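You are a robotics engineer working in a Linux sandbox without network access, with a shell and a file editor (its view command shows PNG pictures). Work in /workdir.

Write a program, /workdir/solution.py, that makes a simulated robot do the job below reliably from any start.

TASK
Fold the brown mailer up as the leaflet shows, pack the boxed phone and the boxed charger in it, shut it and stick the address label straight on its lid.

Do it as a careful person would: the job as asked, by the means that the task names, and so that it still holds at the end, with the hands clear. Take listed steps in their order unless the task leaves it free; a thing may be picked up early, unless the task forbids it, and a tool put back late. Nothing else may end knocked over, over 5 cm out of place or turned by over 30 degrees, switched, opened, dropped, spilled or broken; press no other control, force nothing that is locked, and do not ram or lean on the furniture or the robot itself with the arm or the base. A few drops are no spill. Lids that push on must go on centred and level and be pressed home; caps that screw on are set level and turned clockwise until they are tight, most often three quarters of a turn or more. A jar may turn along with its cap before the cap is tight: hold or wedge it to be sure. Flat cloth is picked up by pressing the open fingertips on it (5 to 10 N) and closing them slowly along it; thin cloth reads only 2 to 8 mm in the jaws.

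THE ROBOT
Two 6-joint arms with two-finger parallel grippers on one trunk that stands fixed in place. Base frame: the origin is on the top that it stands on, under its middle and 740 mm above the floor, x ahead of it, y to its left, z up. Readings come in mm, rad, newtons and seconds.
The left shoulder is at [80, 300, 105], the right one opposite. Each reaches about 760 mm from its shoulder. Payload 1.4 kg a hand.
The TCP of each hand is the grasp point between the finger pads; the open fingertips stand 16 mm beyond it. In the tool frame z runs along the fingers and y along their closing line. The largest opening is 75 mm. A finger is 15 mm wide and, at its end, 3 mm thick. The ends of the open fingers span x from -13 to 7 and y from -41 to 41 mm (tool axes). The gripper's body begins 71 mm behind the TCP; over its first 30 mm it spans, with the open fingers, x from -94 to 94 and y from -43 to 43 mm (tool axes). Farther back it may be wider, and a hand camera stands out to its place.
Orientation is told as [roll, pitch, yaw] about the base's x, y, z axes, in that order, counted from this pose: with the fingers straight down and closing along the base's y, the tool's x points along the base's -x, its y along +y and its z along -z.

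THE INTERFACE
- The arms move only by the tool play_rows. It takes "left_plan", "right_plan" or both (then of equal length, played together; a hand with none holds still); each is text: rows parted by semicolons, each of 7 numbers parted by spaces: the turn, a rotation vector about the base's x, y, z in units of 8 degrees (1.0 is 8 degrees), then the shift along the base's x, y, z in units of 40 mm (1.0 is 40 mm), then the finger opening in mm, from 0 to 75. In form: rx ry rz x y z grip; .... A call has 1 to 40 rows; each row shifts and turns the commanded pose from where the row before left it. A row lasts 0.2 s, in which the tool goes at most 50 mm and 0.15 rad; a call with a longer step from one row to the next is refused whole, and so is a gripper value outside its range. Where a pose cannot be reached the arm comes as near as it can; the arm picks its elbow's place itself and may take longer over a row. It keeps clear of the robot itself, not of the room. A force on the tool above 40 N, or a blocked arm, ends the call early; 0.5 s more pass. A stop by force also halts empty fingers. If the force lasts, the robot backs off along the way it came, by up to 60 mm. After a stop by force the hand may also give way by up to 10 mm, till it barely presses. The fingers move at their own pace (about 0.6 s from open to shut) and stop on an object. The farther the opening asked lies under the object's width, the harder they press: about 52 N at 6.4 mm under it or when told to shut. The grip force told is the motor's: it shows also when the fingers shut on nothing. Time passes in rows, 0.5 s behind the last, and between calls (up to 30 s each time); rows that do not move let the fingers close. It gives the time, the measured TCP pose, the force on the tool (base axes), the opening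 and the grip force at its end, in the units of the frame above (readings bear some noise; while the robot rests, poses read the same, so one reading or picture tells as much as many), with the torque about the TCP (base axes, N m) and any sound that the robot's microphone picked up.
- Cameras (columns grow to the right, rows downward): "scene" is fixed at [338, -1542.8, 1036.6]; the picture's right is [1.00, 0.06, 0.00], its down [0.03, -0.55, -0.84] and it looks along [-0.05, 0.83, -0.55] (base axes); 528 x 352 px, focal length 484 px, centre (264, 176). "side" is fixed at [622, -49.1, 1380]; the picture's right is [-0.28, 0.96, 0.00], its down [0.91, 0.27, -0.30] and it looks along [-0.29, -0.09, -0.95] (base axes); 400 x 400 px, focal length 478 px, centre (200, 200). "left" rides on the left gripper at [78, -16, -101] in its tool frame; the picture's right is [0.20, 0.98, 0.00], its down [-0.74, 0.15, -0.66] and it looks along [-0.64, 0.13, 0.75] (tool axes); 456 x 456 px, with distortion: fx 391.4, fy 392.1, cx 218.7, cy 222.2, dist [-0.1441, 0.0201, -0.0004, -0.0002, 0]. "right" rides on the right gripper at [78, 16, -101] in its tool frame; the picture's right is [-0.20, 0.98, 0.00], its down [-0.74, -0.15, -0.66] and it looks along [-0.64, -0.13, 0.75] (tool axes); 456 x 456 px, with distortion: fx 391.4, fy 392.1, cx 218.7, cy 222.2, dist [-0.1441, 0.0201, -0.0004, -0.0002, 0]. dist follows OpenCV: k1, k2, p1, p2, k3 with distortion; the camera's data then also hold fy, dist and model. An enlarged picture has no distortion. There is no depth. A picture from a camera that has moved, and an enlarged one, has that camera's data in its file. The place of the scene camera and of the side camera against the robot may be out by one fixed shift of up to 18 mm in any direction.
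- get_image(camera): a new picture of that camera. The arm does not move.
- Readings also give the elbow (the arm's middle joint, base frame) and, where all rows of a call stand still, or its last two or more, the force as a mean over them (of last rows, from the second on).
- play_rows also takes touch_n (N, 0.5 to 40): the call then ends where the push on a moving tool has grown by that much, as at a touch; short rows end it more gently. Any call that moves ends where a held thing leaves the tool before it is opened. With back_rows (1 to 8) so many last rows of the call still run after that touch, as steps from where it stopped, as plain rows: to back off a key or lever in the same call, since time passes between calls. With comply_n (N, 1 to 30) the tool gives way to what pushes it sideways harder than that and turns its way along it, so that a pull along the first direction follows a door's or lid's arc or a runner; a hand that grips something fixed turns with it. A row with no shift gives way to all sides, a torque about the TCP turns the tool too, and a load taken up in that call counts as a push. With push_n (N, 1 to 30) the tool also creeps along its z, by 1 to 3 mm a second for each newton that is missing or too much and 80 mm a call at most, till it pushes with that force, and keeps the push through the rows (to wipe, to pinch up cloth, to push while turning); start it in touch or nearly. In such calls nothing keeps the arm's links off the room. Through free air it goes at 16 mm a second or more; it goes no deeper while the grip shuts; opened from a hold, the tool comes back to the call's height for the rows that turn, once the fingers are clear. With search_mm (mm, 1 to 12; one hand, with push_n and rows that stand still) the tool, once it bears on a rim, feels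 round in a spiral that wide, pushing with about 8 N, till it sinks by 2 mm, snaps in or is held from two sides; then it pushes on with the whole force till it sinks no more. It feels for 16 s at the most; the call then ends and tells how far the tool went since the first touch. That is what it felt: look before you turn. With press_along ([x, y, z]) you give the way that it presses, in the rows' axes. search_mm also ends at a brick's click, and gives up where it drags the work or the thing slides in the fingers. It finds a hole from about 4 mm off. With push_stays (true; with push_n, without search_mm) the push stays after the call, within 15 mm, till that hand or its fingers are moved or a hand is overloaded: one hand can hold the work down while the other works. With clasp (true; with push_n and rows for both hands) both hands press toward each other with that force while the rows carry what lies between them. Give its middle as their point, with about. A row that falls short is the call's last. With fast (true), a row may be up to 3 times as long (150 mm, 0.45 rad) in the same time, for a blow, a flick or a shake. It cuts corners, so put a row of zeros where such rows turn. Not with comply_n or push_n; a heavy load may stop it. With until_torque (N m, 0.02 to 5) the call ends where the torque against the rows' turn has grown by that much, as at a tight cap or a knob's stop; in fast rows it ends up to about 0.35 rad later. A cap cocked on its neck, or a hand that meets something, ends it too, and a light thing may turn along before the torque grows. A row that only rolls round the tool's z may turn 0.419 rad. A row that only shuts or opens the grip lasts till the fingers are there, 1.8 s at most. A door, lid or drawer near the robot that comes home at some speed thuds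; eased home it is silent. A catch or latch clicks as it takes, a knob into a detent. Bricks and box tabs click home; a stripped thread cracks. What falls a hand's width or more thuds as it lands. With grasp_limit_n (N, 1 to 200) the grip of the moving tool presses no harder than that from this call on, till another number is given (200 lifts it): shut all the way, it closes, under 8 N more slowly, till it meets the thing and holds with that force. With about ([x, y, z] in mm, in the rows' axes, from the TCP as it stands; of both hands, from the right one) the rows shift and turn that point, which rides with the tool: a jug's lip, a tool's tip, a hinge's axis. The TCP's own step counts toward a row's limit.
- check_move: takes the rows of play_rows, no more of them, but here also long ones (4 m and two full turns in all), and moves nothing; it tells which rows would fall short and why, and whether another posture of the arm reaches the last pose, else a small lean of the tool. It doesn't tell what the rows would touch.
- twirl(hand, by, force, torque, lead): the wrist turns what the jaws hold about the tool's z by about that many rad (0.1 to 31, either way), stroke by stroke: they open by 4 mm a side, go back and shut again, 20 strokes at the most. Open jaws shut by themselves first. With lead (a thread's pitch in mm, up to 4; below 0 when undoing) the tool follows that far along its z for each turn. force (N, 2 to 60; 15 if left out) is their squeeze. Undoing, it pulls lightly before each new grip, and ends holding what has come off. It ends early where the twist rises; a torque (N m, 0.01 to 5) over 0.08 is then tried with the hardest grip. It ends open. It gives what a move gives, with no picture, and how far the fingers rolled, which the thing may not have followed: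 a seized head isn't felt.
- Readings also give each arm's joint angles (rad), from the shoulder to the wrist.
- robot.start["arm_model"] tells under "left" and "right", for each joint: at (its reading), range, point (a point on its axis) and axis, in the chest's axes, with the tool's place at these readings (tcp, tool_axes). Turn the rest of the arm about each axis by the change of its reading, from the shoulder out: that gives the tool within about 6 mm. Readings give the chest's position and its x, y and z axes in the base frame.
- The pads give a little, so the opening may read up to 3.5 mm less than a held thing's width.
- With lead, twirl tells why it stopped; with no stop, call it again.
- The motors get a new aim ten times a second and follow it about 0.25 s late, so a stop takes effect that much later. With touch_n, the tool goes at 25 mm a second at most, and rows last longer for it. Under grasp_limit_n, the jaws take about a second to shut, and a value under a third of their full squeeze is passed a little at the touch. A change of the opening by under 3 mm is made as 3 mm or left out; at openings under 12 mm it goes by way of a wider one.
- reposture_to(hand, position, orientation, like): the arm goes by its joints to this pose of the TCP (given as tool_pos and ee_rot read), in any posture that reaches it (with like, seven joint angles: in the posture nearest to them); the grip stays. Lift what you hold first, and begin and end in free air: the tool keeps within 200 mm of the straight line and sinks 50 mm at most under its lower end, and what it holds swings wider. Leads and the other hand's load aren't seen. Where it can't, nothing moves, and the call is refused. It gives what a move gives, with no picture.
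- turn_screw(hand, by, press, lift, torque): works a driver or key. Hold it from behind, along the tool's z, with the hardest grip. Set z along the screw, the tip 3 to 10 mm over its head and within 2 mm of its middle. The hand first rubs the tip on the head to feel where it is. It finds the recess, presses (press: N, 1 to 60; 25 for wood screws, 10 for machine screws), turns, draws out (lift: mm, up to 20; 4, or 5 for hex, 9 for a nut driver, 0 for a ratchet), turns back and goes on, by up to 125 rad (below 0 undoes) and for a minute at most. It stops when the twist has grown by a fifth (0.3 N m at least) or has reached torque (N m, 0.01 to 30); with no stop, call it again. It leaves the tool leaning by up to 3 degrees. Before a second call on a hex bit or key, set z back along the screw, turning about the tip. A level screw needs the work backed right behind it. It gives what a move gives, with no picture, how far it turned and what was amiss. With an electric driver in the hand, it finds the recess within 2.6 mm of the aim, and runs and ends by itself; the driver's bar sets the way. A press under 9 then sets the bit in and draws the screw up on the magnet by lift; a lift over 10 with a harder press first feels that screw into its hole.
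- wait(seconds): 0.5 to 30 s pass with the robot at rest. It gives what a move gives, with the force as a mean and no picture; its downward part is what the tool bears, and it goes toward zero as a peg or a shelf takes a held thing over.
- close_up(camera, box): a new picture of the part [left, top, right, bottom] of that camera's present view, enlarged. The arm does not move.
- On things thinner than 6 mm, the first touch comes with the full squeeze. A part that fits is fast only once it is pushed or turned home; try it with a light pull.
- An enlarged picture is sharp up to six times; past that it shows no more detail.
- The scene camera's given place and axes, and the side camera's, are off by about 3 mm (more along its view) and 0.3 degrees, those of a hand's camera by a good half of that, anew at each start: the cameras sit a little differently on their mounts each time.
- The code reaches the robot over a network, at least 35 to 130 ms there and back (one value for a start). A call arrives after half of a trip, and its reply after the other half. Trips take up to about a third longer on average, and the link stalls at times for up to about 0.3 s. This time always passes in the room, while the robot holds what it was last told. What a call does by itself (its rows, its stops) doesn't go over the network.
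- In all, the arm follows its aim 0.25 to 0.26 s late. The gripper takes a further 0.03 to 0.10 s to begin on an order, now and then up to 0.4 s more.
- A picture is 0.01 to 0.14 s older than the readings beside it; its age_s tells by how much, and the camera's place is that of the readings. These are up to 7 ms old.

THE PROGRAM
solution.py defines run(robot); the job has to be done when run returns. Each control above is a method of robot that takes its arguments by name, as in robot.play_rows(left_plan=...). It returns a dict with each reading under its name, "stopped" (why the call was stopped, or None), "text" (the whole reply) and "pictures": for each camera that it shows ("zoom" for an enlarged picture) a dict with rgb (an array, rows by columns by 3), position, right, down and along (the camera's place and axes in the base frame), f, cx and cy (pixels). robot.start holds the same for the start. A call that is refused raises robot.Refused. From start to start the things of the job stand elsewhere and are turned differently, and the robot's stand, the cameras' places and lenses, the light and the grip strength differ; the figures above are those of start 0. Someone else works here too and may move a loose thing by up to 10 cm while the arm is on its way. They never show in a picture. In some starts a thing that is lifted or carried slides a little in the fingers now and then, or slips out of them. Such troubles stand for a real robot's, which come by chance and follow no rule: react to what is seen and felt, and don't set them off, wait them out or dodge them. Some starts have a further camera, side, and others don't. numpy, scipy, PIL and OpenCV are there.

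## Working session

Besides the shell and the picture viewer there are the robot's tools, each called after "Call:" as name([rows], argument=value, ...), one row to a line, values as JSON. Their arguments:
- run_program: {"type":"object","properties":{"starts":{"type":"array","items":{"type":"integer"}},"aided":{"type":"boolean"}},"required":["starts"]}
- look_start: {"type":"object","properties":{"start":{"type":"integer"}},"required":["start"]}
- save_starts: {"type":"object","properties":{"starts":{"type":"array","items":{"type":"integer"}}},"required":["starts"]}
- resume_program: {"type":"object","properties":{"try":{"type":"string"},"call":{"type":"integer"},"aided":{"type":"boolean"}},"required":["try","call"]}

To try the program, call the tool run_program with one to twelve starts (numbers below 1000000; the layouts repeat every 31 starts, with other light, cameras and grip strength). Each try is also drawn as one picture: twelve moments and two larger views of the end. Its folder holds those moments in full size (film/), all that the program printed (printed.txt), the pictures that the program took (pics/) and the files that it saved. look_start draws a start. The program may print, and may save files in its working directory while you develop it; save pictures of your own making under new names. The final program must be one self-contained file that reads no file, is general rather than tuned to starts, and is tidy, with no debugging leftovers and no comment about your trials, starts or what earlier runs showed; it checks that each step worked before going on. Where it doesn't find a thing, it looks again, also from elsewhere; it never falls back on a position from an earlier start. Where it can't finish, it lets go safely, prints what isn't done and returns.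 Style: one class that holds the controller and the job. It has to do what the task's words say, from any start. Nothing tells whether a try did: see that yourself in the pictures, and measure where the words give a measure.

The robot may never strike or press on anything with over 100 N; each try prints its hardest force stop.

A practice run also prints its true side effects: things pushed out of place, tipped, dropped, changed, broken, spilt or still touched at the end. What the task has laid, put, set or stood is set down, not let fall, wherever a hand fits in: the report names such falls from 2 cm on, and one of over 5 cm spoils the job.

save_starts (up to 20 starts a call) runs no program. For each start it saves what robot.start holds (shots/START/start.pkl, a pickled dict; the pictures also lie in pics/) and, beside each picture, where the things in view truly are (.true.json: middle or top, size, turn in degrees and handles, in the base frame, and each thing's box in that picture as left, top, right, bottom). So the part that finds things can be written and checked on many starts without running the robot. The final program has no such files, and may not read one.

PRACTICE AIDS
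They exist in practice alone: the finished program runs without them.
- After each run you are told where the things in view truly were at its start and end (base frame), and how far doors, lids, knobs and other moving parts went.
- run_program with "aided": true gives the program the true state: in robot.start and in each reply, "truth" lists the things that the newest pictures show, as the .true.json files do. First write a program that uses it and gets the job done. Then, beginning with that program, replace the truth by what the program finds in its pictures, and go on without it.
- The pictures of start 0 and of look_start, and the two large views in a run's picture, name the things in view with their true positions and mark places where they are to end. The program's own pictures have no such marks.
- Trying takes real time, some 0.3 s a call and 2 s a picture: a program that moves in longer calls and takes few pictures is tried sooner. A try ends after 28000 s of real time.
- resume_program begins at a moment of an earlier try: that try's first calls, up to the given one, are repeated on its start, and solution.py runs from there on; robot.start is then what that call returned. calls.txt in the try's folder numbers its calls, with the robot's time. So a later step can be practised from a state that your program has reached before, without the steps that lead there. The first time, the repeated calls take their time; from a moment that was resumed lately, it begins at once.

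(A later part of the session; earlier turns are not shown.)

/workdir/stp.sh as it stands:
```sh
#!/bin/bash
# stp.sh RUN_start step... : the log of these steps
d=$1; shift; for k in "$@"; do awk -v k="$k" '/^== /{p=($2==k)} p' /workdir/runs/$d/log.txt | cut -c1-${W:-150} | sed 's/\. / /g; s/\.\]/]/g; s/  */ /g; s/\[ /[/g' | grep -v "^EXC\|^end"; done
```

```bash
cd /workdir; cat src/d_see.py src/e_find.py
```

```text
    # ---------------------------------------------------------------- pictures

    def view(self, camera, picture):
        """A picture as the logarithms of its colours, at twice its size and blank where the robot is in the way."""
        rgb, centre = picture['rgb'], vec(picture['cx'], picture['cy'])
        focal = vec(picture['f'], picture.get('fy', picture['f']))
        if 'dist' in picture:
            lens = np.array([[focal[0], 0, centre[0]], [0, focal[1], centre[1]], [0, 0, 1]])
            rgb = cv2.undistort(rgb, lens, np.array(picture['dist'], float))
        colour = cv2.resize(np.log(cv2.GaussianBlur(rgb.astype(np.float32), (0, 0), 0.7) + 6), None, fx=2, fy=2)
        view = Record(camera=camera, colour=colour, focal=2 * focal, centre=2 * centre, given=eye_of(picture),
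                      joints=self.joints(camera) if camera in HANDS else None)
        view.eye = self.eye(view)
        pixels = grid(*[np.arange(4, size, 8) for size in colour.shape[:2]])[:, ::-1]
        rays = rotate(view.eye, vec(*((pixels - view.centre) / view.focal).T, 1))
        stands = [(-z / 4, 0, z, 50 if z < 60 else 25) for z in range(0, 900, 30)]
        stands += [(*self.arms[hand].foot[:2], z, 42) for hand in HANDS for z in (10, 60, 110, 160)]
        robot = hidden(view.eye[:3, 3], rays, np.vstack([stands, *[self.balls_now(hand, False) for hand in HANDS]]))
        robot = robot.reshape(len(range(4, len(colour), 8)), -1).astype(np.uint8)
        colour[cv2.resize(robot, colour.shape[1::-1], interpolation=cv2.INTER_NEAREST) > 0] = np.nan
        colour[[0, -1]] = colour[:, [0, -1]] = np.nan
        view.tone = cv2.resize(colour @ BROWN, None, fx=0.25, fy=0.25, interpolation=cv2.INTER_AREA)
        return view

    def eye(self, view):
        """Where the camera of a view truly stood."""
        if view.camera not in HANDS:
            return view.given @ from_six(self.errors[view.camera, 'fixed camera'])
        mount = from_six(self.errors[view.camera, 'hand camera'])
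        return self.correction(view.camera, view.joints) @ view.given @ mount

    def snap(self, camera):
        return self.view(camera, self.robot.get_image(camera=camera)['pictures'][camera])

    def zoom(self, camera, points, margin=30.0):
        """An enlarged view of some points by a fixed camera."""
        picture = self.cameras[camera]
        size = np.array(picture['rgb'].shape[1::-1])
        local = apply(inverse(eye_of(picture)), points)
        pixels = picture['f'] * local[:, :2] / local[:, 2:] + (picture['cx'], picture['cy'])
        share = ((np.ptp(pixels, axis=0) / 2 + picture['f'] * margin / local[:, 2].mean()) / size).max()
        half = size * np.clip(share, 1 / 12, 1 / 2)
        middle = np.clip((pixels.min(0) + pixels.max(0)) / 2, half, size - half)
        reply = self.robot.close_up(camera=camera, box=[int(k) for k in (*middle - half, *middle + half)])
        return self.view(camera, reply['pictures']['zoom'])

    def park(self, hand, points, blocks=None, balls=None):
        """Take a hand to where it hides the least of some points from the fixed cameras, clear of blocks and balls."""
        heading, radius, height = grid(np.arange(-10, 100, 15) * OUTWARD[hand], (190, 250, 320), (170, 230, 290)).T
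        places = self.arms[hand].foot + vec(radius * cos(heading), radius * sin(heading), height)
        axes = tool_axes(heading + 180, (radius + 1.6 * height - 470) / 7)
        poses = np.array([self.tool(hand), *tip_pose(axes, places)])
        joints = self.solve(hand, poses)[0]
        shade = [hidden(eye, points - eye, self.balls(hand, poses, joints, self.grip[hand])).mean(-1)
                 for eye in (eye_of(self.cameras[camera])[:3, 3] for camera in self.fixed_cameras)]
        trouble = self.trouble(hand, poses, self.surroundings() if blocks is None else blocks, self.grip[hand],
                               self.balls_now(OTHER[hand]) if balls is None else balls, 15)
        best = np.argmin(np.dot((20, 10)[:len(shade)], shade) + norm(joints - joints[0]) / 2 + trouble / 20)
        if best:
            with suppress(RuntimeError):
                self.travel(hand, poses[best])

    def clear_view(self, points):
        for hand in HANDS:
            self.park(hand, points)

    # ---------------------------------------------------------------- outlines

    @staticmethod
    def flat_sheet():
        """Points on the edges of all panels, and a map of which panel lies at each half millimetre of the blank."""
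        chart, edges = np.full((1300, 1300), 255, np.uint8), []
        for panel, (*_, corners) in enumerate(PANELS.values()):
            cv2.fillPoly(chart, [np.int32(2 * np.array(corners)[:, ::-1] + 650)], panel)
            edges += [(*point, *way, panel) for point, way in zip(*along_lines([*corners, corners[0]], 5))]
        edges = np.array(edges)
        return Record(chart=chart, points=edges[:, :3], ways=edges[:, 3:6], panel=edges[:, 6].astype(int))

    def mailer_points(self, box=None, folds=None):
        panels = np.array(list(panel_poses({**self.folds, **(folds or {})}).values()))[self.sheet.panel]
        return apply(self.box if box is None else box, rotate(panels, self.sheet.points) + panels[:, :3, 3])

    def mailer_outline(self, view, box, folds):
        """The edges of the faces that a camera sees, with their insides to the left."""
        sheet, eye = self.sheet, view.eye[:3, 3]
        panels = box @ np.array(list(panel_poses(folds).values()))
        eyes = apply(inverse(panels), eye)
        facing = np.sign(eyes[sheet.panel, 2])
        own = panels[sheet.panel]
        flat = sheet.points + np.cross(sheet.ways, (0, 0, 1)) + vec(0, 0, CARD * (facing > 0))
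        points = rotate(own, flat) + own[:, :3, 3]
        ways, sight = rotate(own, sheet.ways) * facing[:, None], unit(points - eye)

        def depths(probes):
            """How far behind each probe every panel lies in the line of sight; infinite where it does not."""
            rays = apply(inverse(panels), probes) - eyes[:, None]
            part = (CARD / 2 - eyes[:, None, 2]) / (rays[..., 2] + 1e-9)
            hits = np.clip(2 * (eyes[:, None] + part[..., None] * rays) + 650, 0, 1299).astype(int)
            met = sheet.chart[hits[..., 0], hits[..., 1]] == np.arange(len(panels))[:, None]
            return np.where(met, (part - 1) * norm(probes - eye), np.inf)

        across = unit(np.cross(sight, ways))
        within, beyond = depths(points - 1.5 * across), depths(points + 3 * across).min(0)
        within[sheet.panel, np.arange(len(points))] = np.inf
        seen = (within.min(0) > -1) & (beyond > 8)
        return Record(points=points, ways=ways, seen=seen, tint=BROWN * np.isinf(beyond)[:, None],
                      shade=np.isfinite(beyond) / 0.3)

    @staticmethod
    def thing_outline(name, frame, view=None, spacing=5.0):
        """The edges of a thing's top; the charger is blue all round, so its near edges show at its foot."""
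        lines = [(*point, *way, *tint) for corners, tint in LOOKS[name]
                 for point, way in zip(*along_lines(corners, spacing))]
        points, ways, tint = np.split(np.array(lines), 3, 1)
        points, ways = apply(frame, points), rotate(frame, ways)
        near = view and name == 'charger' and np.cross(ways, view.eye[:3, 3] - points)[:, 2] < 0
        return Record(points=points + rotate(frame, vec(0, 0, np.where(near, 0, SIZES[name][2]))), ways=ways,
                      tint=tint, seen=np.ones(len(lines), bool), shade=np.zeros(len(lines)))

    @staticmethod
    def edge_outline(*corners):
        points, ways = along_lines(corners, 8)
        return Record(points=points, ways=ways, tint=np.tile(CREAM, (len(points), 1)), seen=np.ones(len(points), bool),
                      shade=np.zeros(len(points)))

    # ---------------------------------------------------------------- matching outlines to pictures

    @staticmethod
    def project(view, points):
        local = apply(inverse(view.eye), points)
        scale = view.focal / np.maximum(local[..., 2:], 1)
        return scale * local[..., :2] + view.centre, scale

    def contrast(self, view, outline, offsets, span, motion=WORLD):
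        """How well the colours step across an outline shifted outward by each offset; NaN where it isn't seen.

        Also returns the outline's pixels and the pixel step of one millimetre outward.
        """
        points = apply(motion, outline.points)
        pixels, scale = self.project(view, points)
        ahead = unit(self.project(view, apply(motion, outline.points + outline.ways))[0] - pixels)
        outward = scale * vec(-ahead[..., 1], ahead[..., 0])
        colours = []
        for side in (-1, 0, 1):
            spots = pixels[..., None, :] + outward[..., None, :] * (
                np.array(offsets)[:, None] + side * np.maximum(span, 3 / scale[..., None, :1]))
            spots = np.clip(spots, 0, np.subtract(view.colour.shape[1::-1], 1)).astype(int)
            colours.append(view.colour[spots[..., 1], spots[..., 0]])
        strength = (((colours[0] - colours[2]) * outline.tint[:, None]).sum(-1)
                    + outline.shade[:, None] * np.ptp(np.array(colours) @ BRIGHT, axis=0))
        return np.where(outline.seen[:, None], strength, np.nan), pixels, outward

    def support(self, views, outline, slack=2.0):
        """The contrast, from 0 to 1, at each point of an outline that one of the views shows."""
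        offsets = np.linspace(-slack, slack, 5)
        found = np.concatenate([self.contrast(view, outline(view), offsets, 2.0)[0].max(1) for view in views])
        return np.clip(found[np.isfinite(found)], 0, 1)

    def search(self, views, outline, motions, span):
        """Some motions in the order of how well they take an outline to where the views show it."""
        scores = np.zeros(len(motions))
        for view in views:
            edges = outline(view)
            few = np.flatnonzero(edges.seen & (edges.shade == 0))
            edges = Record(**{key: part[few[::1 + len(few) // 60]] for key, part in vars(edges).items()})
            for first in range(0, len(motions), 2000):
                strength = self.contrast(view, edges, [0], span, motions[first:first + 2000])[0]
                scores[first:first + 2000] += np.nansum(np.clip(strength, -0.5, 1) - 0.2, (1, 2))
        return motions[np.argsort(-scores)]

    def fit(self, views, outline, spread, reaches):
        """The change, of about the given spread, that lays `outline(view, change)` on the edges in the views.

        Also returns how much the edges tell about it, as the inverse of its covariance.
        """
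        change, prior = np.zeros(len(spread)), np.diag(np.asarray(spread, float) ** -2)
        for reach in reaches:
            slopes, misses, weights = [], [], []
            offsets = np.linspace(-reach, reach, 1 + 2 * min(30, int(2 * reach)))
            for view in views:
                strength, pixels, outward = self.contrast(view, outline(view, change), offsets, max(1.5, reach / 8))
                best = (np.nan_to_num(strength) * np.exp(-0.5 * (offsets / reach) ** 2)).argmax(1)
                peak = strength[np.arange(len(best)), best]
                found = (peak > 0.35) & (np.isfinite(strength).mean(1) > 0.6)
                moved = [self.project(view, outline(view, change + 0.2 * way).points)[0] for way in np.eye(len(change))]
                slopes.append((((moved - pixels) * outward).sum(-1) / 0.2 / (outward ** 2).sum(-1).clip(1e-9)).T[found])
                misses.append(offsets[best][found])
                weights.append(np.minimum(peak[found], 1))
            slope, miss, weight = map(np.concatenate, (slopes, misses, weights))
            step = np.zeros(len(change))
            for width in np.geomspace(reach, max(1, reach / 5), 6):
                trust = weight / (1 + ((miss - slope @ step) / width) ** 2) / max(2, reach / 2) ** 2
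                information = slope.T @ (slope * trust[:, None])
                step = np.linalg.solve(information + prior, slope.T @ (trust * miss) - prior @ change)
            change = change + step
        return change, information

    # ---------------------------------------------------------------- finding things

    def find_blank(self, view):
        """Take the flat blank to be where a view shows it, and return whether it does."""
        self.box = flat_pose(250, 0, 0)
        for xs, ys, yaws, span in ((range(-120, 140, 20), range(-480, 500, 20), range(0, 360, 8), 16),
                                   (range(-18, 19, 6), range(-18, 19, 6), range(-8, 9, 2), 6)):
            motions = self.box @ flat_pose(*grid(xs, ys, yaws).T) @ inverse(self.box)
            best = self.search([view], lambda _: self.mailer_outline(view, self.box, {}), motions, span)[0]
            self.box = best @ self.box
        support = self.support([view], lambda _: self.mailer_outline(view, self.box, {}), 6)
        return len(support) > 100 and support.mean() > 0.5

    def sight(self, view, reaches):
        """The mailer's pose in a camera's frame, and the weights that its six numbers deserve."""
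        seen = inverse(view.eye) @ self.box
        spread = (3, 3, 3, 12, 12, 12) if view.camera in HANDS else (0.4, 0.4, 1, 12, 12, 12)
        change, information = self.fit(
            [view], lambda _, change: self.mailer_outline(view, view.eye @ from_six(change) @ seen, self.folds),
            spread, reaches)
        seen = from_six(change) @ seen
        support = self.support([view], lambda _: self.mailer_outline(view, view.eye @ seen, self.folds))
        doubt = np.linalg.inv(information + 1e-4 * np.eye(6)) + np.diag(np.repeat((0.1, 0.6), 3) ** 2)
        return seen, np.linalg.cholesky(np.linalg.inv(doubt)).T * (len(support) > 40 and support.mean() > 0.6)

    def calibrate(self, views, reaches):
        """Find the errors of the arms and the cameras, and the mailer's pose, that agree best with the views."""
        sights = [self.sight(view, reaches) for view in views]
        box, doubts = self.box, [DOUBTS[kind] for _, kind in self.errors]

        def misses(numbers):
            self.box = box @ flat_pose(*numbers[:3])
            self.errors = dict(zip(self.errors, numbers[3:].reshape(-1, 6)))
            shifts = [rotate(eye_of(self.cameras[name]), self.errors[name, 'fixed camera'][3:])
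                      for name in self.fixed_cameras]
            seen = [weights @ six_numbers(inverse(self.eye(view)) @ self.box @ inverse(place))
                    for view, (place, weights) in zip(views, sights)]
            return np.concatenate([*[miss / (1 + miss @ miss / 20) ** 0.25 for miss in seen], numbers[:3] / 100,
                                   numbers[3:] / np.ravel(doubts), (shifts[0] - shifts[-1]) / 6])

        misses(least_squares(misses, np.concatenate([(0, 0, 0), *self.errors.values()]), max_nfev=6).x)
        for view in views:
            view.eye = self.eye(view)
        return [view for view, (_, weights) in zip(views, sights) if weights.any()]

    def viewpoints(self, hand, points, count):
        """Unlike postures well over the table, in which a hand's camera sees many of some points."""
        x, y, z, *turns = self.random.uniform((160, -330, 95, 0, -45, -50), (490, 330, 240, 360, 40, 50), (30000, 6)).T
        poses = tip_pose(tool_axes(*turns), vec(x, y + points[:, 1].mean(), z))
        poses = poses[(self.solve(hand, poses)[1] > 10) & (norm(poses[:, :2, 3] - self.arms[hand].foot[:2]) > 240)]
        poses = poses[:2000]
        poses = poses[self.trouble(hand, poses, self.surroundings(), 0, self.balls_now(OTHER[hand]), 10) == 0]
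        require(len(poses), f'the {hand} hand finds no place to look from')
        local = apply(inverse(poses @ self.hand_camera[hand]), points)
        x, y = np.moveaxis(local[..., :2] / np.maximum(local[..., 2:], 1), -1, 0)
        worth = np.minimum(0.7, ((abs(x) < 0.52) & (y > -0.52) & (y < 0.3) & (local[..., 2] < 550)).mean(1))
        joints, chosen, unlike = self.solve(hand, poses)[0], [], np.full(len(poses), 3.0)
        for _ in range(count):
            chosen.append(np.argmax(worth ** 1.5 * unlike))
            unlike = np.minimum(unlike, norm((joints - joints[chosen[-1]]) * (2, 2, 2, 1.5, 1.5, 0.5)))
        return poses[sorted(chosen, key=lambda k: joints[k, 5])]

    def watch(self, points, turn=0):
        """A view of some points from a free hand, the nearer one in even turns; none if it can't get there."""
        hands, views = sorted(self.free_hands(), key=lambda hand: -OUTWARD[hand] * points[:, 1].mean()), []
        hand = hands[turn % len(hands)]
        with suppress(RuntimeError):
            self.travel(hand, self.viewpoints(hand, points, 1)[0], 0)
            views.append(self.snap(hand))
        return views

    def find_edge(self, views, ends, way, distances):
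        """How far from a line, in the given direction, the views show an edge of the table; None if they don't."""
        way = vec(*way, 0)
        far = self.search(views, lambda _: self.edge_outline(*ends), shift(np.outer(distances, way)), 6)[0, :3, 3] @ way

        def outline(_, change=(0,)):
            return self.edge_outline(*(ends + (far + change[0]) * way[:2]))

        far += self.fit(views, outline, [10], (8, 4))[0][0]
        support = self.support(views, outline, 8)
        return far if len(support) > 15 and support.mean() > 0.6 else None

    def find_table(self, views):
        """Find the table's front edge, and its left end, where the wall stands."""
        self.edge = self.find_edge(views, [(0, -650), (0, self.wall)], (1, 0), range(250, 600, 4)) or self.edge
        ends = [(min(self.edge, 600), 0), (-50, 0)]
        self.wall = self.find_edge(views, ends, (0, 1), range(400, 1000, 4)) or self.wall

    def settle_thing(self, name, views, frame):
        """Lay a thing's outline on the edges near a pose; returns how well the views show it there, and its pose."""
        motions = frame @ flat_pose(*grid(*[range(-15, 16, 3)] * 2, range(-16, 17, 4)).T) @ inverse(frame)
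        frame = self.search(views, lambda view: self.thing_outline(name, frame, view, 16), motions, 4)[0] @ frame

        def outline(view, change=(0, 0, 0)):
            return self.thing_outline(name, frame @ flat_pose(*change), view)

        frame = frame @ flat_pose(*self.fit(views, outline, (6, 6, 6), (6, 3))[0])
        strengths = np.hstack([self.contrast(view, outline(view), np.linspace(-2, 2, 5), 2.0)[0] for view in views])
        return np.clip(np.nan_to_num(strengths).max(1), 0, 1).mean(), frame

    def match_thing(self, name, views, near=None):
        """The pose in which some views show a thing, on the whole table or near a pose; None if they don't."""
        frame, sweep = WORLD, grid(range(40, 460, 12), range(-850, 620, 12), range(0, 360, 18))
        if near is not None:
            frame, sweep = near, grid(*[range(-130, 131, 10)] * 2, range(-84, 85, 12))
        frames, fits = self.search(views, lambda _: self.thing_outline(name, frame, None, 16),
                                   frame @ flat_pose(*sweep.T) @ inverse(frame), 9) @ frame, []
        for _ in range(6):
            fits.append(self.settle_thing(name, views, frames[0]))
            frames = frames[norm(apply(frames, (50, 0, 0)) - apply(frames[0], (50, 0, 0)))
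                            + norm((frames - frames[0])[:, :3, 3]) > 40]
        support, frame = max(fits, key=lambda fit: fit[0])
        return frame if support > 0.7 else None

    def find_thing(self, name, views, near=None):
        """Note where some views show a thing, or forget its place; returns whether they show it."""
        frame = self.match_thing(name, views, near)
        self.things.pop(name, None)
        if frame is not None:
            self.things[name] = frame
            if name == 'label':
                self.things['feeder'] = frame @ shift((-LABEL_ON_FEEDER, 0, 0))
        return frame is not None

    def seek(self, name):
        """Look for a thing on one stretch of the table after another, first from afar and then from the hands."""
        views, stretches = [], [grid(range(80, 400, 40), range(y - 150, y + 151, 50), [20]) for y in (-500, 300, -100)]
        for points in stretches:
            self.clear_view(points)
            views += [self.zoom(camera, points, 150) for camera in self.fixed_cameras]
            if self.find_thing(name, views):
                return True
        for points in stretches * 2:
            views += self.watch(points)
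            if self.find_thing(name, views):
                return True
        return False

    def study_blank(self):
        """Learn the arms' and the cameras' errors from views of the blank, and return whether it lay still."""
        points = self.mailer_points()[::6]
        self.clear_view(points)
        views = [self.zoom(camera, points) for camera in self.fixed_cameras]
        for hand in HANDS:
            for viewpoint in self.viewpoints(hand, points, 8):
                with suppress(RuntimeError):
                    self.travel(hand, viewpoint, 0)
                    views.append(self.snap(hand))
            self.park(hand, points)
        self.calibrate(views, (30, 20, 12, 6, 3))
        good = self.calibrate(views, (10, 5, 3))
        for view in views:
            self.learn_tone(view)
        self.find_table(views)
        return len(good) > len(views) / 2 and self.in_place()

    def survey(self):
        """Find the blank, learn the errors from it, and find the table's edge and the things."""
        first = views = [self.view(camera, self.cameras[camera]) for camera in self.fixed_cameras]
        for _ in range(3):
            if any(map(self.find_blank, views)):
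                self.find_table(views)
                if self.study_blank():
                    break
            self.clear_view(grid(range(100, 400, 40), range(-400, 401, 50), [0]))
            first = views = [self.snap(camera) for camera in self.fixed_cameras]
        else:
            raise RuntimeError('the flat mailer was not found')
        views = first + [self.snap(camera) for camera in self.fixed_cameras]
        for view in views:
            view.eye = self.eye(view)
        self.backdrop = [self.learn_tone(view) for view in views]
        self.find_table(views)
        for name in ('phone', 'charger', 'label'):
            if not self.find_thing(name, views):
                self.seek(name)
        self.last_seen = self.state()
```

```bash
cd /workdir; cat src/e_look.py src/z_dev.py; cat mk.sh
```

```text
    # ---------------------------------------------------------------- keeping track of the mailer

    def state(self):
        """The mailer's place, its turn and its folds as one row of numbers."""
        return np.r_[self.box[:2, 3], yaw_of(self.box), [self.folds[name] for name in HINGES]]

    def silhouettes(self, view, states):
        """The pixels of a view's tones that the mailer covers, for each of some states."""
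        boxes, folds = unpack(states)
        faces = [self.project(view, apply(boxes @ panel, vec(*np.transpose(PANELS[name][3]), z)))[0]
                 for name, panel in panel_poses(folds).items() for z in (0, CARD)]
        for corners in zip(*[np.int32(4 * face - 6) for face in faces]):
            mask = np.zeros(view.tone.shape, np.uint8)
            for face in corners:
                cv2.fillPoly(mask, [face], 1, shift=4)
            yield mask

    def learn_tone(self, view):
        """Note a camera's tone of card, and return where its view has that tone on other things than the mailer."""
        mask = next(self.silhouettes(view, self.state()[None]))
        tones = view.tone[(mask > 0) & np.isfinite(view.tone)]
        if len(tones) > 100 or view.camera not in self.tones:
            self.tones[view.camera] = np.median(tones) if len(tones) else np.nan
        alike = (abs(view.tone - self.tones[view.camera]) < 0.8) & (cv2.dilate(mask, np.ones((5, 5))) == 0)
        return Record(camera=view.camera, focal=view.focal, centre=view.centre, alike=alike)

    def card_map(self, view):
        """The area of card that each pixel shows; below zero for other things, and zero where it can't be told."""
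        tone = view.tone - self.tones[view.camera]
        card = np.float32(np.nan_to_num(np.clip(np.minimum(5 * tone + 3, 4 - 2 * tone), -1, 1)))
        for old in self.backdrop:
            if old.camera == view.camera:
                scale = view.focal / old.focal
                warp = np.c_[np.diag(scale), (view.centre - 1.5 - scale * (old.centre - 1.5)) / 4]
                card[(cv2.warpAffine(np.float32(old.alike), warp, card.shape[::-1]) > 0.1) & (card > 0)] = 0
        feeder = self.things.get('feeder', self.box)
        if norm((feeder - view.eye)[:2, 3]) < norm((self.box - view.eye)[:2, 3]):
            corners = apply(feeder, grid((-0.55, 0.85), (-0.55, 0.55), (0, 1)) * SIZES['feeder'])
            hull = cv2.convexHull(np.int32(self.project(view, corners)[0] / 4))
            card = np.maximum(card, cv2.fillConvexPoly(np.full_like(card, -1), hull, 0))
        size = 4 * norm((self.box - view.eye)[:3, 3]) / view.focal.mean()
        return cv2.GaussianBlur(card, (0, 0), 2.5 / size) * size ** 2

    def overlap(self, view, card, states):
        """How much card the mailer covers in a view, for each of some states."""
        return np.array([cv2.mean(card, mask)[0] * cv2.countNonZero(mask) for mask in self.silhouettes(view, states)])

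    def inner_edges(self, view, state):
        """The length of a state's edges of card before card that a view shows, less those that it fails to show."""
        outline = self.mailer_outline(view, *unpack(state))
        strength, pixels, outward = self.contrast(view, outline, (-1.5, 0, 1.5), 2.0)
        seen = np.isfinite(strength.max(1))
        spots = pixels[seen] / norm(outward).mean()
        lengths = 9 / np.exp(-cdist(spots, spots, 'sqeuclidean') / 25).sum(1) * (outline.shade[seen] > 0)
        return lengths @ (np.clip(strength[seen].max(1), 0, 1) - 0.5)

    def evolve(self, score, states, loose, count=70):
        """The state with the highest score, by differential evolution of the loose parts of some states."""
        states = np.clip(states, LEAST, MOST)
        states = states[np.argsort(-score(states))[:count]]
        scores, random = score(states), self.random
        for _ in range(count):
            leaders = states[random.choice(np.argsort(-scores)[:count // 6], count)]
            steps = leaders - states + random.permutation(states) - random.permutation(states)
            steps *= random.uniform(0.4, 0.9, (count, 1)) * (
                random.random(steps.shape) < random.uniform(0.2, 1.2, (count, 1)))
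            trials = np.clip(states + steps + loose * random.normal(0, 0.4, steps.shape), LEAST, MOST)
            gains = score(trials) - scores
            states[gains > 0], scores = trials[gains > 0], scores + np.maximum(gains, 0)
        return states[scores.argmax()]

    def track(self, views, expected, touched):
        """How well some views, from 0 to 1, show the mailer in the state that suits them best, and that state.

        The silhouettes give most of it, and the inner edges the panels that stand before other card.
        """
        fast = self.fast.union(LID[1:] if self.is_shut(unpack(self.last_seen)[1]) else ())
        free = np.array([True] * 3 + [name not in fast for name in HINGES])
        loose = free & ([True] * 3 + [name in (*touched, 'lid', 'flap') for name in HINGES])
        stiffness, cards = np.r_[5, 5, 5, np.where(loose, 20, 70)[3:]], [self.card_map(view) for view in views]
        axes = np.eye(len(free))

        def score(states):
            covered = sum(self.overlap(view, card, states) for view, card in zip(views, cards))
            return covered - np.sqrt(abs(states - expected)) @ stiffness

        wild, old = self.random.random((2, 700, 1))
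        states = np.where(loose & (old < 0.3), np.r_[expected[:3], self.last_seen[3:]], expected)
        jumps = self.random.normal(0, 35 - 23 * axes[2], states.shape)
        states += jumps * (self.random.random(states.shape) < wild * loose)
        state = self.evolve(score, states, loose)
        for axis in np.vstack([axes[free]] * 2):
            states = np.clip(state + np.outer(np.arange(-14, 15) * abs(np.arange(-14, 15)) / 2, axis), LEAST, MOST)
            state = states[score(states).argmax()]
        for axis in axes[3:][loose[3:]]:
            states = np.unique(np.clip(state + np.outer(np.arange(-180, 180, 4), axis), LEAST, MOST), axis=0)
            scores = score(states)
            state = max((scores[k] + 6 * sum(self.inner_edges(view, states[k]) for view in views), *states[k])
                        for k in np.flatnonzero(scores > scores.max() - 400))[1:]

        def outline(view, change=np.zeros(free.sum())):
            return self.mailer_outline(view, *unpack(state + change @ axes[free]))

        change = self.fit(views, outline, (1.5 + 1.5 * loose)[free], (4, 2.5))[0]
        state = np.clip(state + change @ axes[free], LEAST, MOST)
        pixels = self.project(views[0], self.mailer_points(*unpack(state)))[0]
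        within = ((pixels > 0) & (pixels < views[0].colour.shape[1::-1])).all(1).mean()
        support = self.support(views, outline, 3)
        return support.sum() / max(60, len(support)) * min(1, within + 0.15), state

    def look(self, touched=()):
        """See how the mailer lies and is folded. Where that stays in doubt, look wider, and from a hand as well."""
        expected, fits = self.state(), []
        for attempt, guess in enumerate((expected, expected, self.last_seen)):
            box = unpack(guess)[0]
            points = np.vstack([self.mailer_points(box, unpack(state)[1])[::8] for state in (expected, self.last_seen)])
            self.clear_view(points)
            views = [self.zoom(camera, points, 160 if attempt else 60) for camera in self.fixed_cameras]
            if attempt or len(views) < 2:
                views += self.watch(points, attempt == 2)
            fits.append((*self.track(views, guess, HINGES if attempt else touched), views))
            if fits[-1][0] > 0.75:
                break
        support, state, views = max(fits, key=lambda fit: fit[0])
        require(support > 0.5, 'the mailer cannot be made out')
        self.last_seen, (self.box, self.folds) = state, unpack(state)
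        if self.is_shut(self.folds):
            frame = self.match_thing('stuck label', views, self.box)
            if frame is not None and (abs(apply(inverse(self.box), frame[:3, 3])) < (50, 80, 1)).all():
                self.label_place = inverse(self.box) @ frame

    @staticmethod
    def is_shut(folds):
        return folds['lid'] > 82

    def in_place(self):
        """Whether the mailer still lies where it was last seen."""
        view = self.zoom(self.fixed_cameras[0], self.mailer_points()[::6], 100)
        shifts = grid(*[(0, -15, 15, -40, 40, -80, 80)] * 2) @ np.eye(2, len(LEAST))
        covered = self.overlap(view, np.maximum(self.card_map(view), 0), self.state() + shifts)
        return covered.max() - covered[0] < 1500

import pickle, base64, traceback, zlib, time
np.set_printoptions(precision=1, suppress=True, linewidth=200)
SKIP=('left_','right_','time','chest','right joints','left joints','hardest press','stops so far')
NAMES={'front wall':'front','back wall':'back','lid':'lid','tuck flap':'flap'}
for w,s_ in(('left',-1),('right',1)):
    NAMES.update({w+' front ear':('front ear',s_),w+' back ear':('back ear',s_),w+' outer wall':('outer',s_),w+' wall top':('rim',s_),w+' inner wall':('inner',s_)})
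TN={'phone':'boxed phone','charger':'boxed charger','label':'address label','feeder':'label feeder'}
def short(k): return k if isinstance(k,str) else ''.join(w[0] for w in k[0].split())+'+-'[k[1]<0]
def true_state(truth,near):
    m=truth['brown mailer']; y=yaw_of(near); F={}
    for k,t in truth.items():
        if 'now' in t: F[NAMES.get(k) or (('wing',-1 if 'left' in k else 1) if 'left' in k or 'right' in k else 'flap')]=t['now'] or 0.
    return flat_pose(m['centre'][0],m['centre'][1],y+wrap(m['yaw']-90-y,180)),F
def xyy(M): return np.r_[M[:2,3],yaw_of(M)]
class Proxy:
    def __init__(s,robot,dev): s.r,s.d=robot,dev; s.start=robot.start; s.Refused=robot.Refused
    def __getattr__(s,name):
        def call(**k):
            r=getattr(s.r,name)(**k); s.d.n+=1; s.d.note(r); return r
        return call
class Dev(MailerJob):
    def __init__(s,robot):
        s.f=open('log.txt','w'); s.rec=[]; s.n=0; s.truth={}; s.shown=0; s.dry='dry' in vars(type(robot)); robot=Proxy(robot,s)
        if 'STATE' in globals():
            s.__dict__.update(pickle.loads(zlib.decompress(base64.b64decode(STATE)))); s.robot=robot; s.failures=(RuntimeError,ValueError,LookupError,robot.Refused); s.reading=robot.start; s.sheet=s.flat_sheet()
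        else:
            if NOSIDE: robot.start=dict(robot.start,pictures={k:v for k,v in robot.start['pictures'].items() if k!='side'})
            MailerJob.__init__(s,robot)
        globals()['print']=lambda *a,p=print,**k: p(*a,**k) if k else s.log('NOTE',*a)
        s.note(robot.start)
    def log(s,*a): print(*a,file=s.f,flush=True)
    def at(s): return f"#{s.n} {s.reading['time']:.0f}s"
    def note(s,r):
        for t in r.get('truth',[]) or []: s.truth[t['name'].replace('brown mailer ','')]=dict(t,at=s.n)
    def take(s,r):
        MailerJob.take(s,r)
        extra=[l for l in r['text'].split('\n') if not l.startswith(SKIP) and 'changed by as much' not in l and l.strip()]
        key=re.sub(r'[-\d.]+','',' '.join(extra)); same=key==getattr(s,'key',''); s.key=key
        if extra and not same: s.log('   >>',s.at(),' | '.join(extra).replace(', approached as far as the arm can','').replace('; the commanded pose is now the measured one','').replace(' (the readings are from after the stop)','')[:200])
    def view(s,cam,p):
        s.rec.append(dict(cam=cam,pic=dict(p,rgb=cv2.imencode('.png',p['rgb'][:,:,::-1])[1]),n=s.n,r={k:v for k,v in s.reading.items() if k not in('pictures','text','truth','arm_model')},truth=dict(s.truth),box=s.box,folds=dict(s.folds),things=dict(s.things),edge=s.edge,err=dict(s.errors),wall=s.wall))
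        return MailerJob.view(s,cam,p)
    def angles(s,tag=''):
        if 'brown mailer' not in s.truth: return s.log(f'  E{s.at()}',tag,xyy(s.box),' '.join(f'{short(k)}={v:.0f}' for k,v in s.folds.items() if abs(v)>3))
        B,F=true_state(s.truth,s.box); d=xyy(s.box)-xyy(B); d[2]=wrap(d[2])
        old=getattr(s,'F1',{}); s.F1=dict(F); s.F0=dict(F)
        s.log(f'  T{s.at()}',tag,xyy(B).round(),*['err',d.round()]*bool(norm(d)>2.5),*['TILT',s.truth['brown mailer']['tilt']]*bool(s.truth['brown mailer']['tilt']),' '.join(f"{short(k)}={F[k]:.0f}"+(f'({s.folds[k]-F[k]:+.0f})' if abs(s.folds[k]-F[k])>4.5 else '') for k in HINGES if k in F and max(abs(F[k]-old.get(k,0)),abs(s.folds[k]-F[k])-2)>2.5))
    def misses(s):
        out=[]
        for n,F in s.things.items():
            T=s.truth.get(TN.get(n))
            if T and n!='feeder': out.append(f"{n} {np.r_[F[:2,3]-T['centre'][:2],wrap(yaw_of(F)-T['yaw']+90*(n=='label'),180)]}")
        return ' '.join(out)
    def mark(s,name):
        s.wait(0.5)
        st={k:v for k,v in s.__dict__.items() if k not in('robot','failures','f','rec','reading','shown','sheet','dry','step','trace','backdrop')}; st['backdrop']=s.backdrop
        st['cameras']={k:dict(v,rgb=np.zeros(v['rgb'].shape,np.uint8)) for k,v in s.cameras.items()}
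        open(f'mark_{name}.txt','w').write(f'{s.n}\n'+base64.b64encode(zlib.compress(pickle.dumps(st))).decode())
    def sync(s,things=()):
        s.box,F=true_state(s.truth,s.box); s.folds.update(F)
        for n in things:
            x=s.truth.get(TN[n])
            if x: s.things[n]=flat_pose(*x['centre'][:2],x['yaw']-90*(n=='label')+90*(n!='label' and x['size'][1]>x['size'][0]))
            if n=='label': s.things['feeder']=s.things['label']@shift((-LABEL_ON_FEEDER,0,0))
    def survey(s):
        if s.box is not None: return
        MailerJob.survey(s); s.angles('survey'); s.log('  edge',round(s.edge),'wall',round(s.wall),s.misses())
    def calibrate(s,views,reaches):
        r=MailerJob.calibrate(s,views,reaches)
        if len(r)<len(views)-2: s.log('  calib',len(r),len(views))
        return r
    def track(s,*a):
        r=MailerJob.track(s,*a); s.q.append(f'{r[0]:.2f}'); return r
    def look(s,touched=()):
        s.q=[]
        try: MailerJob.look(s,touched)
        finally: s.angles('q'+','.join(s.q) if len(s.q)>1 or s.q<['0.80'] else '')
        if s.label_place is not None:
            t=s.truth.get('address label'); s.log('  label',xyy(s.label_place),*([] if not t else [apply(inverse(true_state(s.truth,s.box)[0]),t['centre']),wrap(t['yaw']-s.truth['brown mailer']['yaw'],180),t['tilt']]))
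    def seek(s,name):
        s.log('  seek',name,s.at()); r=MailerJob.seek(s,name); s.log('  ->',r,s.at(),s.misses()); return r
    def find_thing(s,name,views,near=None):
        r=MailerJob.find_thing(s,name,views,near)
        if near is not None: s.log('  at',s.at(),r,s.misses().split(name)[-1].split(']')[0],*(['moved',xyy(inverse(near)@s.things[name])] if r and norm(xyy(inverse(near)@s.things[name]))>4 else []))
        return r
    def carry(s,grips,boxes):
        s.log(s.at(),'carry',*[f'{h[0]}{apply(g,TIP).round()}' for h,g in grips.items()],'to',xyy(boxes[-1]).round()); return MailerJob.carry(s,grips,boxes)
    def peek(s,tag,hand):
        s.zoom('side',s.mailer_points()[::6]) if getattr(s,'where','')!='label' else [s.zoom(k,s.tip(hand)[None],90) for k in ('side','scene')]; R=s.box[:3,:3].T
        s.log(f"   {s.at()} {tag} {hand[0]}{apply(inverse(s.box),s.tip(hand)).round()} lag{(R@s.lag(hand)).round()} F{(R@s.force(hand)).round()} w{s.opening(hand):.0f}",s.changes())
    def changes(s):
        if 'brown mailer' not in s.truth: return ''
        B,F=true_state(s.truth,s.box); old=getattr(s,'F0',{}); d=xyy(inverse(s.box)@B); out=[f'box{d.round()}']*bool(norm(d)>2.5)+[f'{short(k)}={v:.0f}' for k,v in F.items() if abs(v-old.get(k,0))>1.5]
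        s.F0={**old,**{k:v for k,v in F.items() if abs(v-old.get(k,0))>1.5}}
        if getattr(s,'where','')=='label': t=s.truth['address label']; out.append(f"L{apply(inverse(B),t['centre']).round()} {wrap(t['yaw']-90-yaw_of(B),180):.0f} t{t['tilt']}")
        return ' '.join(out+['TILT']*bool(s.truth['brown mailer']['tilt']))
    def set_hold(s,task):
        MailerJob.set_hold(s,task); h=OTHER[task.hand]; d=rotate(inverse(s.box),s.tip(h)-apply(task.hold,TIP))
        if norm(d[:2])>4.5: s.log(f'   hold skid {d.round()}')
        if norm(s.force(h))>29 or PEEK: s.log('   hold F',s.force(h))
    def bear(s,*a):
        s.loud=PEEK>1; MailerJob.bear(s,*a); s.loud=False
    def label(s,task):
        s.loud=PEEK>1; s.where='label'; MailerJob.label(s,task); s.where=''; s.loud=False
    def settle_thing(s,name,views,frame):
        r=MailerJob.settle_thing(s,name,views,frame)
        if s.held and name=='stuck label' and abs(frame[2,2])<0.99: s.log('  in hand',s.at(),[v.camera for v in views],round(r[0],2),xyy(inverse(frame)@r[1]))
        return r
    def latch(s,task):
        s.loud='latch'; s.trace=[]; s.brief(task.hand); MailerJob.latch(s,task); s.loud=False
        if len(s.trace)>5: s.log('   latch',' | '.join(s.trace))
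    def brief(s,hand): s.trace.append(f"{apply(inverse(s.box),s.tip(hand))[1:].round()} F{s.force(hand)[2]:.0f} w{s.opening(hand):.1f}")
    def move(s,hand,*a,**k):
        r=MailerJob.move(s,hand,*a,**k)
        if getattr(s,'loud',0)=='latch':
            s.brief(hand)
            if len(s.trace)%4==3 and 'click' not in s.heard and 'brown mailer' in s.truth: s.zoom(s.fixed_cameras[0],s.mailer_points()[::6]); s.trace.append(s.changes()); s.trace[-2:]=[' '.join(s.trace[-2:])]
        elif getattr(s,'loud',0): s.peek('mv',hand)
        return r
    def follow(s,task):
        s.tries+=1; s.loud=False
        if s.tries>TRIES: raise KeyboardInterrupt
        H=task.hold; s.log(s.at(),'do',task.hand[0],f'cost {task.cost:.1f}/{task.way.cost:.1f}',*([] if H is None else ['hold',apply(inverse(task.box)@H,TIP).round(),'z',(inverse(task.box)@H)[:3,2]]))
        for k,at in enumerate(task.way.stops):
            if (at.firm or at.then or s.k in ALL) and (PEEK or s.k in ALL):
                def then(task,old=at.then,k=k):
                    if old: old(task)
                    s.peek(f's{k}',task.hand)
                task.way.stops[k]=Record(**dict(vars(at),then=then))
        MailerJob.follow(s,task)
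    def attempt(s,step,later):
        if step is not getattr(s,'step',None):
            s.step=None; s.mark(f'{getattr(s,"k",0)+1:02}'); s.k=getattr(s,'k',0)+1; s.log(f'== {s.k}',step.name,s.at()); s.tries=0; s.step=step
            if s.k>LAST: raise KeyboardInterrupt
        try: MailerJob.attempt(s,step,later)
        except Exception as e: s.log('  SETBACK',s.at(),tb()[4:]); raise
PEEK=False; TRIES=9; LAST=99; ALL=(); NOSIDE=()
def exp(c): c.work()
def tb():
    import sys; e=sys.exc_info(); return 'EXC '+repr(e[1])[:200]+' '+'>'.join(f'{f.name}:{f.lineno}' for f in traceback.extract_tb(e[2])[1:])
def run(robot):
    c=Dev(robot); t=time.time()
    try: exp(c)
    except BaseException: c.log(tb())
    finally: c.log('end',c.at(),f'real {time.time()-t:.0f} cpu {time.process_time():.0f}'); pickle.dump(c.rec,open('rec.pkl','wb'))
#!/bin/bash
# mk.sh experiment.py [mark file]
cd /workdir; cat src/[a-y]_*.py src/z_dev.py $1 > solution.py
if [ -n "$2" ]; then echo "STATE='$(tail -1 $2)'" >> solution.py; echo "resume $(dirname $2) call $(head -1 $2)"; fi
python3 -m py_compile solution.py
```

```bash
cd /workdir; for k in 201 202; do echo "#### $k"; grep -n "^== " runs/106_start$k/log.txt | tail -14 | cut -c1-170; done
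```

```text
#### 201
16:== 4 crease the front wall #128 297s
19:== 5 fold a front ear in #149 350s
24:== 6 fold a back ear in #181 425s
27:== 7 roll a side wall in #201 481s
34:== 8 fold a front ear in #247 571s
39:== 9 fold a back ear in #276 655s
42:== 10 roll a side wall in #296 706s
49:== 11 fold the flap #346 803s
56:== 12 fold a wing #385 904s
63:== 13 fold a wing #433 1010s
66:== 14 pack the phone #455 1059s
72:== 15 pack the charger #488 1145s
76:== 16 shut the lid #508 1183s
86:== 17 stick the label on #586 1355s
#### 202
14:== 3 crease the back wall #115 260s
17:== 4 crease the front wall #139 314s
21:== 5 fold a front ear in #161 367s
26:== 6 fold a back ear in #191 446s
29:== 7 roll a side wall in #210 498s
37:== 8 fold a front ear in #298 645s
42:== 9 fold a back ear in #328 722s
45:== 10 roll a side wall in #345 771s
51:== 11 fold the flap #390 857s
54:== 12 fold a wing #407 911s
59:== 13 fold a wing #441 991s
62:== 14 pack the phone #466 1051s
74:== 15 pack the charger #517 1156s
78:== 16 shut the lid #537 1189s
```

```bash
cd /workdir; for k in 201 202 203 204; do echo "#### $k"; grep edge runs/106_start$k/log.txt | head -1|cut -c1-150;  W=190 ./stp.sh 106_start$k 14 15 16 17 18 | head -42; done
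```

```text
#### 201
  edge 366 wall 438 phone [-1.   0.6  1.1] charger [-1.8  0.4 -1.8] label [ 1.5  0.8 -0.5]
== 14 pack the phone #455 1059s
#455 1059s carry r[66 -25 36] to [342 -69 9]
 T#468 1105s [340 -70 10] 
 at #472 1109s True [-1.7 0 0 
#477 1118s do r cost 0.0/0.0
 T#487 1142s [340 -70 10] 
== 15 pack the charger #488 1145s
 at #492 1148s True [-1.3 -0.7 -0.2
#496 1155s do r cost 0.0/0.0
 T#507 1180s [340 -70 10] 
== 16 shut the lid #508 1183s
#508 1183s do l cost 4.3/2.3 hold [-70 0 36] z [0.6 0 -0.8]
 >> #511 1197s heard: thud, thud, thud
 T#527 1230s q0.00,0.00,0.00 [389 187 -56] err [-47 -257 66] lid=-34(+73)
 SETBACK #527 1230s RuntimeError('the mailer cannot be made out') attempt:1892>look:2025>look:1196>require:324
 T#540 1259s q0.00,0.00,0.00 [389 187 -56] err [-47 -257 66] lid=-34(+73)
#540 1259s do l cost 4.3/2.3 hold [-70 0 36] z [0.6 0 -0.8]
 T#574 1326s q0.00,0.00,0.00 [389 187 -56] err [-47 -257 66] lid=-34(+124) flap=65(+25)
 SETBACK #574 1326s RuntimeError('the mailer cannot be made out') attempt:1892>look:2025>look:1196>require:324
 T#585 1350s q0.00,0.13,0.00 [389 187 -56] err [-47 -257 66] lid=-34(+124) flap=65(+25)
== 17 stick the label on #586 1355s
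 >> #587 1362s right hand out of reach: row 31 (row 31: the arm would meet the other arm; short by 9.0 mm and 0.017 rad)
 SETBACK #589 1364s RuntimeError('the right arm was stopped on its way') attempt:1891>label:2053>label:1827>come_near:1717>travel:694
 T#603 1393s q0.00,0.00,0.00 [389 187 -56] err [-47 -257 66] lid=-34(+124) flap=65(+25)
 at #608 1405s True [1.9 0.7 0.4
#613 1416s do r cost 0.2/0.0 hold [-18 28 70] z [0.2 -0.1 -1 ]
 in hand #622 1427s ['side'] 0.3 [-0.4 -3.2 0.3]
 in hand #625 1431s ['side'] 0.3 [-0.4 -3.2 0.3]
 in hand #628 1434s ['side', 'left'] 0.31 [-1.1 -2.1 1.8]
 T#655 1482s q0.00,0.00,0.17 [389 187 -56] err [-47 -257 66] lid=-34(+124) flap=65(+25)
 SETBACK #655 1482s RuntimeError('the mailer cannot be made out') attempt:1892>look:2025>look:1196>require:324
 T#669 1507s q0.00,0.00,0.00 [389 187 -56] err [-47 -257 66] lid=-34(+124) flap=65(+25)
 seek label #669 1507s
 -> False #695 1598s 
 SETBACK #695 1598s RuntimeError('the label was not found') attempt:1881>find_again:1774>require:324
 T#708 1639s q0.00,0.00,0.00 [389 187 -56] err [-47 -257 66] lid=-34(+124) flap=65(+25)
 seek label #708 1639s
 -> False #732 1735s 
 SETBACK #732 1735s RuntimeError('the label was not found') attempt:1881>find_again:1774>require:324
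 T#746 1774s q0.00,0.00,0.09 [389 187 -56] err [-47 -257 66] lid=-34(+124) flap=65(+25)
 seek label #746 1774s
 -> False #771 1864s 
#### 202
  edge 418 wall 436 phone [-0.2  2.3 -0.2] charger [-0.5  2.  -5.8] label [-0.3 -0.6  1.5]
== 14 pack the phone #466 1051s
#466 1051s carry r[66 55 36] to [367 -104 21]
 T#479 1098s [367 -105 22] 
 at #484 1104s True [-0.4 -0.3 -0.7
#488 1112s do r cost 0.0/0.0
 SETBACK #489 1114s RuntimeError('the phone slipped from the fingers') attempt:1891>pack:1770>follow:2079>follow:1444>travel:691>move:2063>move:537>take:1985>take:484
 T#493 1118s [367 -105 22] 
 seek phone #493 1118s
 -> True #496 1122s charger [-0.5 2 -5.8] label [-0.3 -0.6 1.5] phone [0.1 1.4 0 ]
 at #501 1128s True [1.1 0.6 -0.2
#506 1136s do r cost 0.0/0.0
 T#516 1152s [367 -105 22] 
== 15 pack the charger #517 1156s
 at #522 1162s True [-1 0.3 -0.8 moved [-1 -1.4 4.9]
#526 1170s do r cost 0.0/0.0
 T#536 1186s [367 -105 22] 
== 16 shut the lid #537 1189s
#537 1189s do l cost 3.6/2.3 hold [-70 -0 36] z [0.6 -0 -0.8]
 >> #540 1203s heard: thud, thud
 T#558 1237s q0.00,0.26,0.00 [477 -17 -10] err [-110 -88 32] TILT 141 lid=-44(+83)
 SETBACK #558 1237s RuntimeError('the mailer cannot be made out') attempt:1892>look:2025>look:1196>require:324
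 T#571 1255s q0.00,0.16,0.00 [477 -17 -10] err [-110 -88 32] TILT 141 lid=-44(+83)
#571 1255s do l cost 3.6/2.3 hold [-70 -0 36] z [0.6 -0 -0.8]
 SETBACK #575 1269s RuntimeError('the mailer was moved') attempt:1891>follow:2079>follow:1440>set_hold:2047>set_hold:1422>require:324
 T#590 1295s q0.00,0.18,0.20 [477 -17 -10] err [-110 -88 32] TILT 141 lid=-44(+83)
#590 1295s do l cost 3.6/2.3 hold [-70 -0 36] z [0.6 -0 -0.8]
 SETBACK #594 1309s RuntimeError('the mailer was moved') attempt:1891>follow:2079>follow:1440>set_hold:2047>set_hold:1422>require:324
 T#606 1328s q0.00,0.15,0.06 [477 -17 -10] err [-110 -88 32] TILT 141 lid=-44(+83)
#606 1328s do l cost 3.6/2.3 hold [-70 -0 36] z [0.6 -0 -0.8]
 SETBACK #608 1336s RuntimeError('the mailer was moved') attempt:1891>follow:2079>follow:1440>set_hold:2047>set_hold:1422>require:324
 T#622 1360s q0.00,0.16,0.00 [477 -17 -10] err [-110 -88 32] TILT 141 lid=-44(+83)
#622 1360s do l cost 3.6/2.3 hold [-70 -0 36] z [0.6 -0 -0.8]
 SETBACK #624 1369s RuntimeError('the mailer was moved') attempt:1891>follow:2079>follow:1440>set_hold:2047>set_hold:1422>require:324
 T#637 1388s q0.00,0.18,0.00 [477 -17 -10] err [-110 -88 32] TILT 141 lid=-44(+83)
#637 1388s do l cost 3.6/2.3 hold [-70 -0 36] z [0.6 -0 -0.8]
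 SETBACK #640 1402s RuntimeError('the mailer was moved') attempt:1891>follow:2079>follow:1440>set_hold:2047>set_hold:1422>require:324
 T#652 1425s q0.00,0.15,0.00 [477 -17 -10] err [-110 -88 32] TILT 141 lid=-44(+83)
#### 203
  edge 417 wall 436 phone [1.2 1.9 0.5] charger [-1.1  0.1  0.1] label [-0.3  0.6  0.1]
== 14 pack the phone #426 1012s
#426 1012s carry r[66 55 36] to [365 -110 33]
 T#436 1060s [367 -111 33] 
 at #440 1065s True [1 1 0.2
#444 1073s do r cost 0.0/0.0
 T#455 1091s [367 -111 33] 
== 15 pack the charger #456 1094s
 at #460 1096s True [1.7 -1.4 -0.1
#464 1104s do r cost 0.0/0.0
 T#474 1121s [367 -111 33] 
== 16 shut the lid #475 1124s
#475 1124s do l cost 3.9/2.3 hold [-70 -0 36] z [0.6 -0 -0.8]
 >> #479 1138s heard: thud, thud
 T#495 1180s q0.00,0.00,0.00 [437 -173 98] err [-70 63 -64] TILT 90 lid=-38(+77)
 SETBACK #495 1180s RuntimeError('the mailer cannot be made out') attempt:1892>look:2025>look:1196>require:324
 T#507 1205s q0.00,0.00,0.00 [437 -173 98] err [-70 63 -64] TILT 90 lid=-38(+77)
#507 1205s do l cost 2.9/2.3 hold [-70 -0 36] z [0.6 -0 -0.8]
 SETBACK #509 1214s RuntimeError('the mailer was moved') attempt:1891>follow:2079>follow:1440>set_hold:2047>set_hold:1422>require:324
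 T#520 1232s q0.00,0.10,0.00 [437 -173 98] err [-70 63 -64] TILT 90 lid=-38(+77)
#520 1232s do l cost 2.9/2.3 hold [-70 -0 36] z [0.6 -0 -0.8]
 SETBACK #522 1239s RuntimeError('the mailer was moved') attempt:1891>follow:2079>follow:1440>set_hold:2047>set_hold:1422>require:324
 T#537 1271s q0.00,0.00,0.03 [437 -173 98] err [-70 63 -64] TILT 90 lid=-38(+77)
#537 1271s do l cost 2.9/2.3 hold [-70 -0 36] z [0.6 -0 -0.8]
 SETBACK #539 1279s RuntimeError('the mailer was moved') attempt:1891>follow:2079>follow:1440>set_hold:2047>set_hold:1422>require:324
 T#554 1311s q0.00,0.00,0.00 [437 -173 98] err [-70 63 -64] TILT 90 lid=-38(+77)
#554 1311s do l cost 2.9/2.3 hold [-70 -0 36] z [0.6 -0 -0.8]
 SETBACK #556 1318s RuntimeError('the mailer was moved') attempt:1891>follow:2079>follow:1440>set_hold:2047>set_hold:1422>require:324
 T#571 1346s q0.00,0.01,0.00 [437 -173 98] err [-70 63 -64] TILT 90 lid=-38(+77)
#571 1346s do l cost 2.9/2.3 hold [-70 -0 36] z [0.6 -0 -0.8]
 SETBACK #573 1353s RuntimeError('the mailer was moved') attempt:1891>follow:2079>follow:1440>set_hold:2047>set_hold:1422>require:324
 T#585 1381s q0.00,0.00,0.00 [437 -173 98] err [-70 63 -64] TILT 90 lid=-38(+77)
#### 204
  edge 415 wall 435 phone [0.2 2.2 0.1] charger [-1.   1.5  0.5] label [-0.4  1.   0.8]
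== 14 pack the phone #435 1050s
#435 1050s carry r[66 55 36] to [371 -91 25]
 T#446 1104s [371 -90 26] 
 at #450 1108s True [0.1 -0.3 -0.5
#454 1116s do r cost 0.2/0.2
 T#463 1133s [371 -90 26] 
== 15 pack the charger #464 1136s
 at #468 1138s True [1.3 -0.7 0.6
#472 1146s do r cost 0.0/0.0
 T#483 1164s [371 -90 26] 
== 16 shut the lid #484 1167s
#484 1167s do l cost 3.0/2.3 hold [-70 0 36] z [0.6 0 -0.8]
 >> #487 1181s heard: thud, thud
 T#500 1211s q0.00,0.03,0.00 [400 7 -15] err [-30 -95 41] lid=-40(+79)
 SETBACK #500 1211s RuntimeError('the mailer cannot be made out') attempt:1892>look:2025>look:1196>require:324
 T#511 1229s q0.00,0.00,0.00 [400 7 -15] err [-30 -95 41] lid=-40(+79)
#511 1229s do l cost 3.0/2.3 hold [-70 0 36] z [0.6 0 -0.8]
 SETBACK #514 1243s RuntimeError('the mailer was moved') attempt:1891>follow:2079>follow:1440>set_hold:2047>set_hold:1422>require:324
 T#528 1267s q0.00,0.00,0.00 [400 7 -15] err [-30 -95 41] lid=-40(+79)
#528 1267s do l cost 3.0/2.3 hold [-70 0 36] z [0.6 0 -0.8]
 SETBACK #531 1276s RuntimeError('the mailer was moved') attempt:1891>follow:2079>follow:1440>set_hold:2047>set_hold:1422>require:324
 T#544 1301s q0.00,0.00,0.01 [400 7 -15] err [-30 -95 41] lid=-40(+79)
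#544 1301s do l cost 3.0/2.3 hold [-70 0 36] z [0.6 0 -0.8]
 SETBACK #546 1310s RuntimeError('the mailer was moved') attempt:1891>follow:2079>follow:1440>set_hold:2047>set_hold:1422>require:324
 T#560 1338s q0.00,0.03,0.00 [400 7 -15] err [-30 -95 41] lid=-40(+79)
#560 1338s do l cost 3.0/2.3 hold [-70 0 36] z [0.6 0 -0.8]
 SETBACK #562 1347s RuntimeError('the mailer was moved') attempt:1891>follow:2079>follow:1440>set_hold:2047>set_hold:1422>require:324
 T#575 1377s q0.00,0.00,0.00 [400 7 -15] err [-30 -95 41] lid=-40(+79)
#575 1377s do l cost 3.0/2.3 hold [-70 0 36] z [0.6 0 -0.8]
 SETBACK #579 1389s RuntimeError('the mailer was moved') attempt:1891>follow:2079>follow:1440>set_hold:2047>set_hold:1422>require:324
 T#595 1414s q0.00,0.00,0.04 [400 7 -15] err [-30 -95 41] lid=-40(+79)
```

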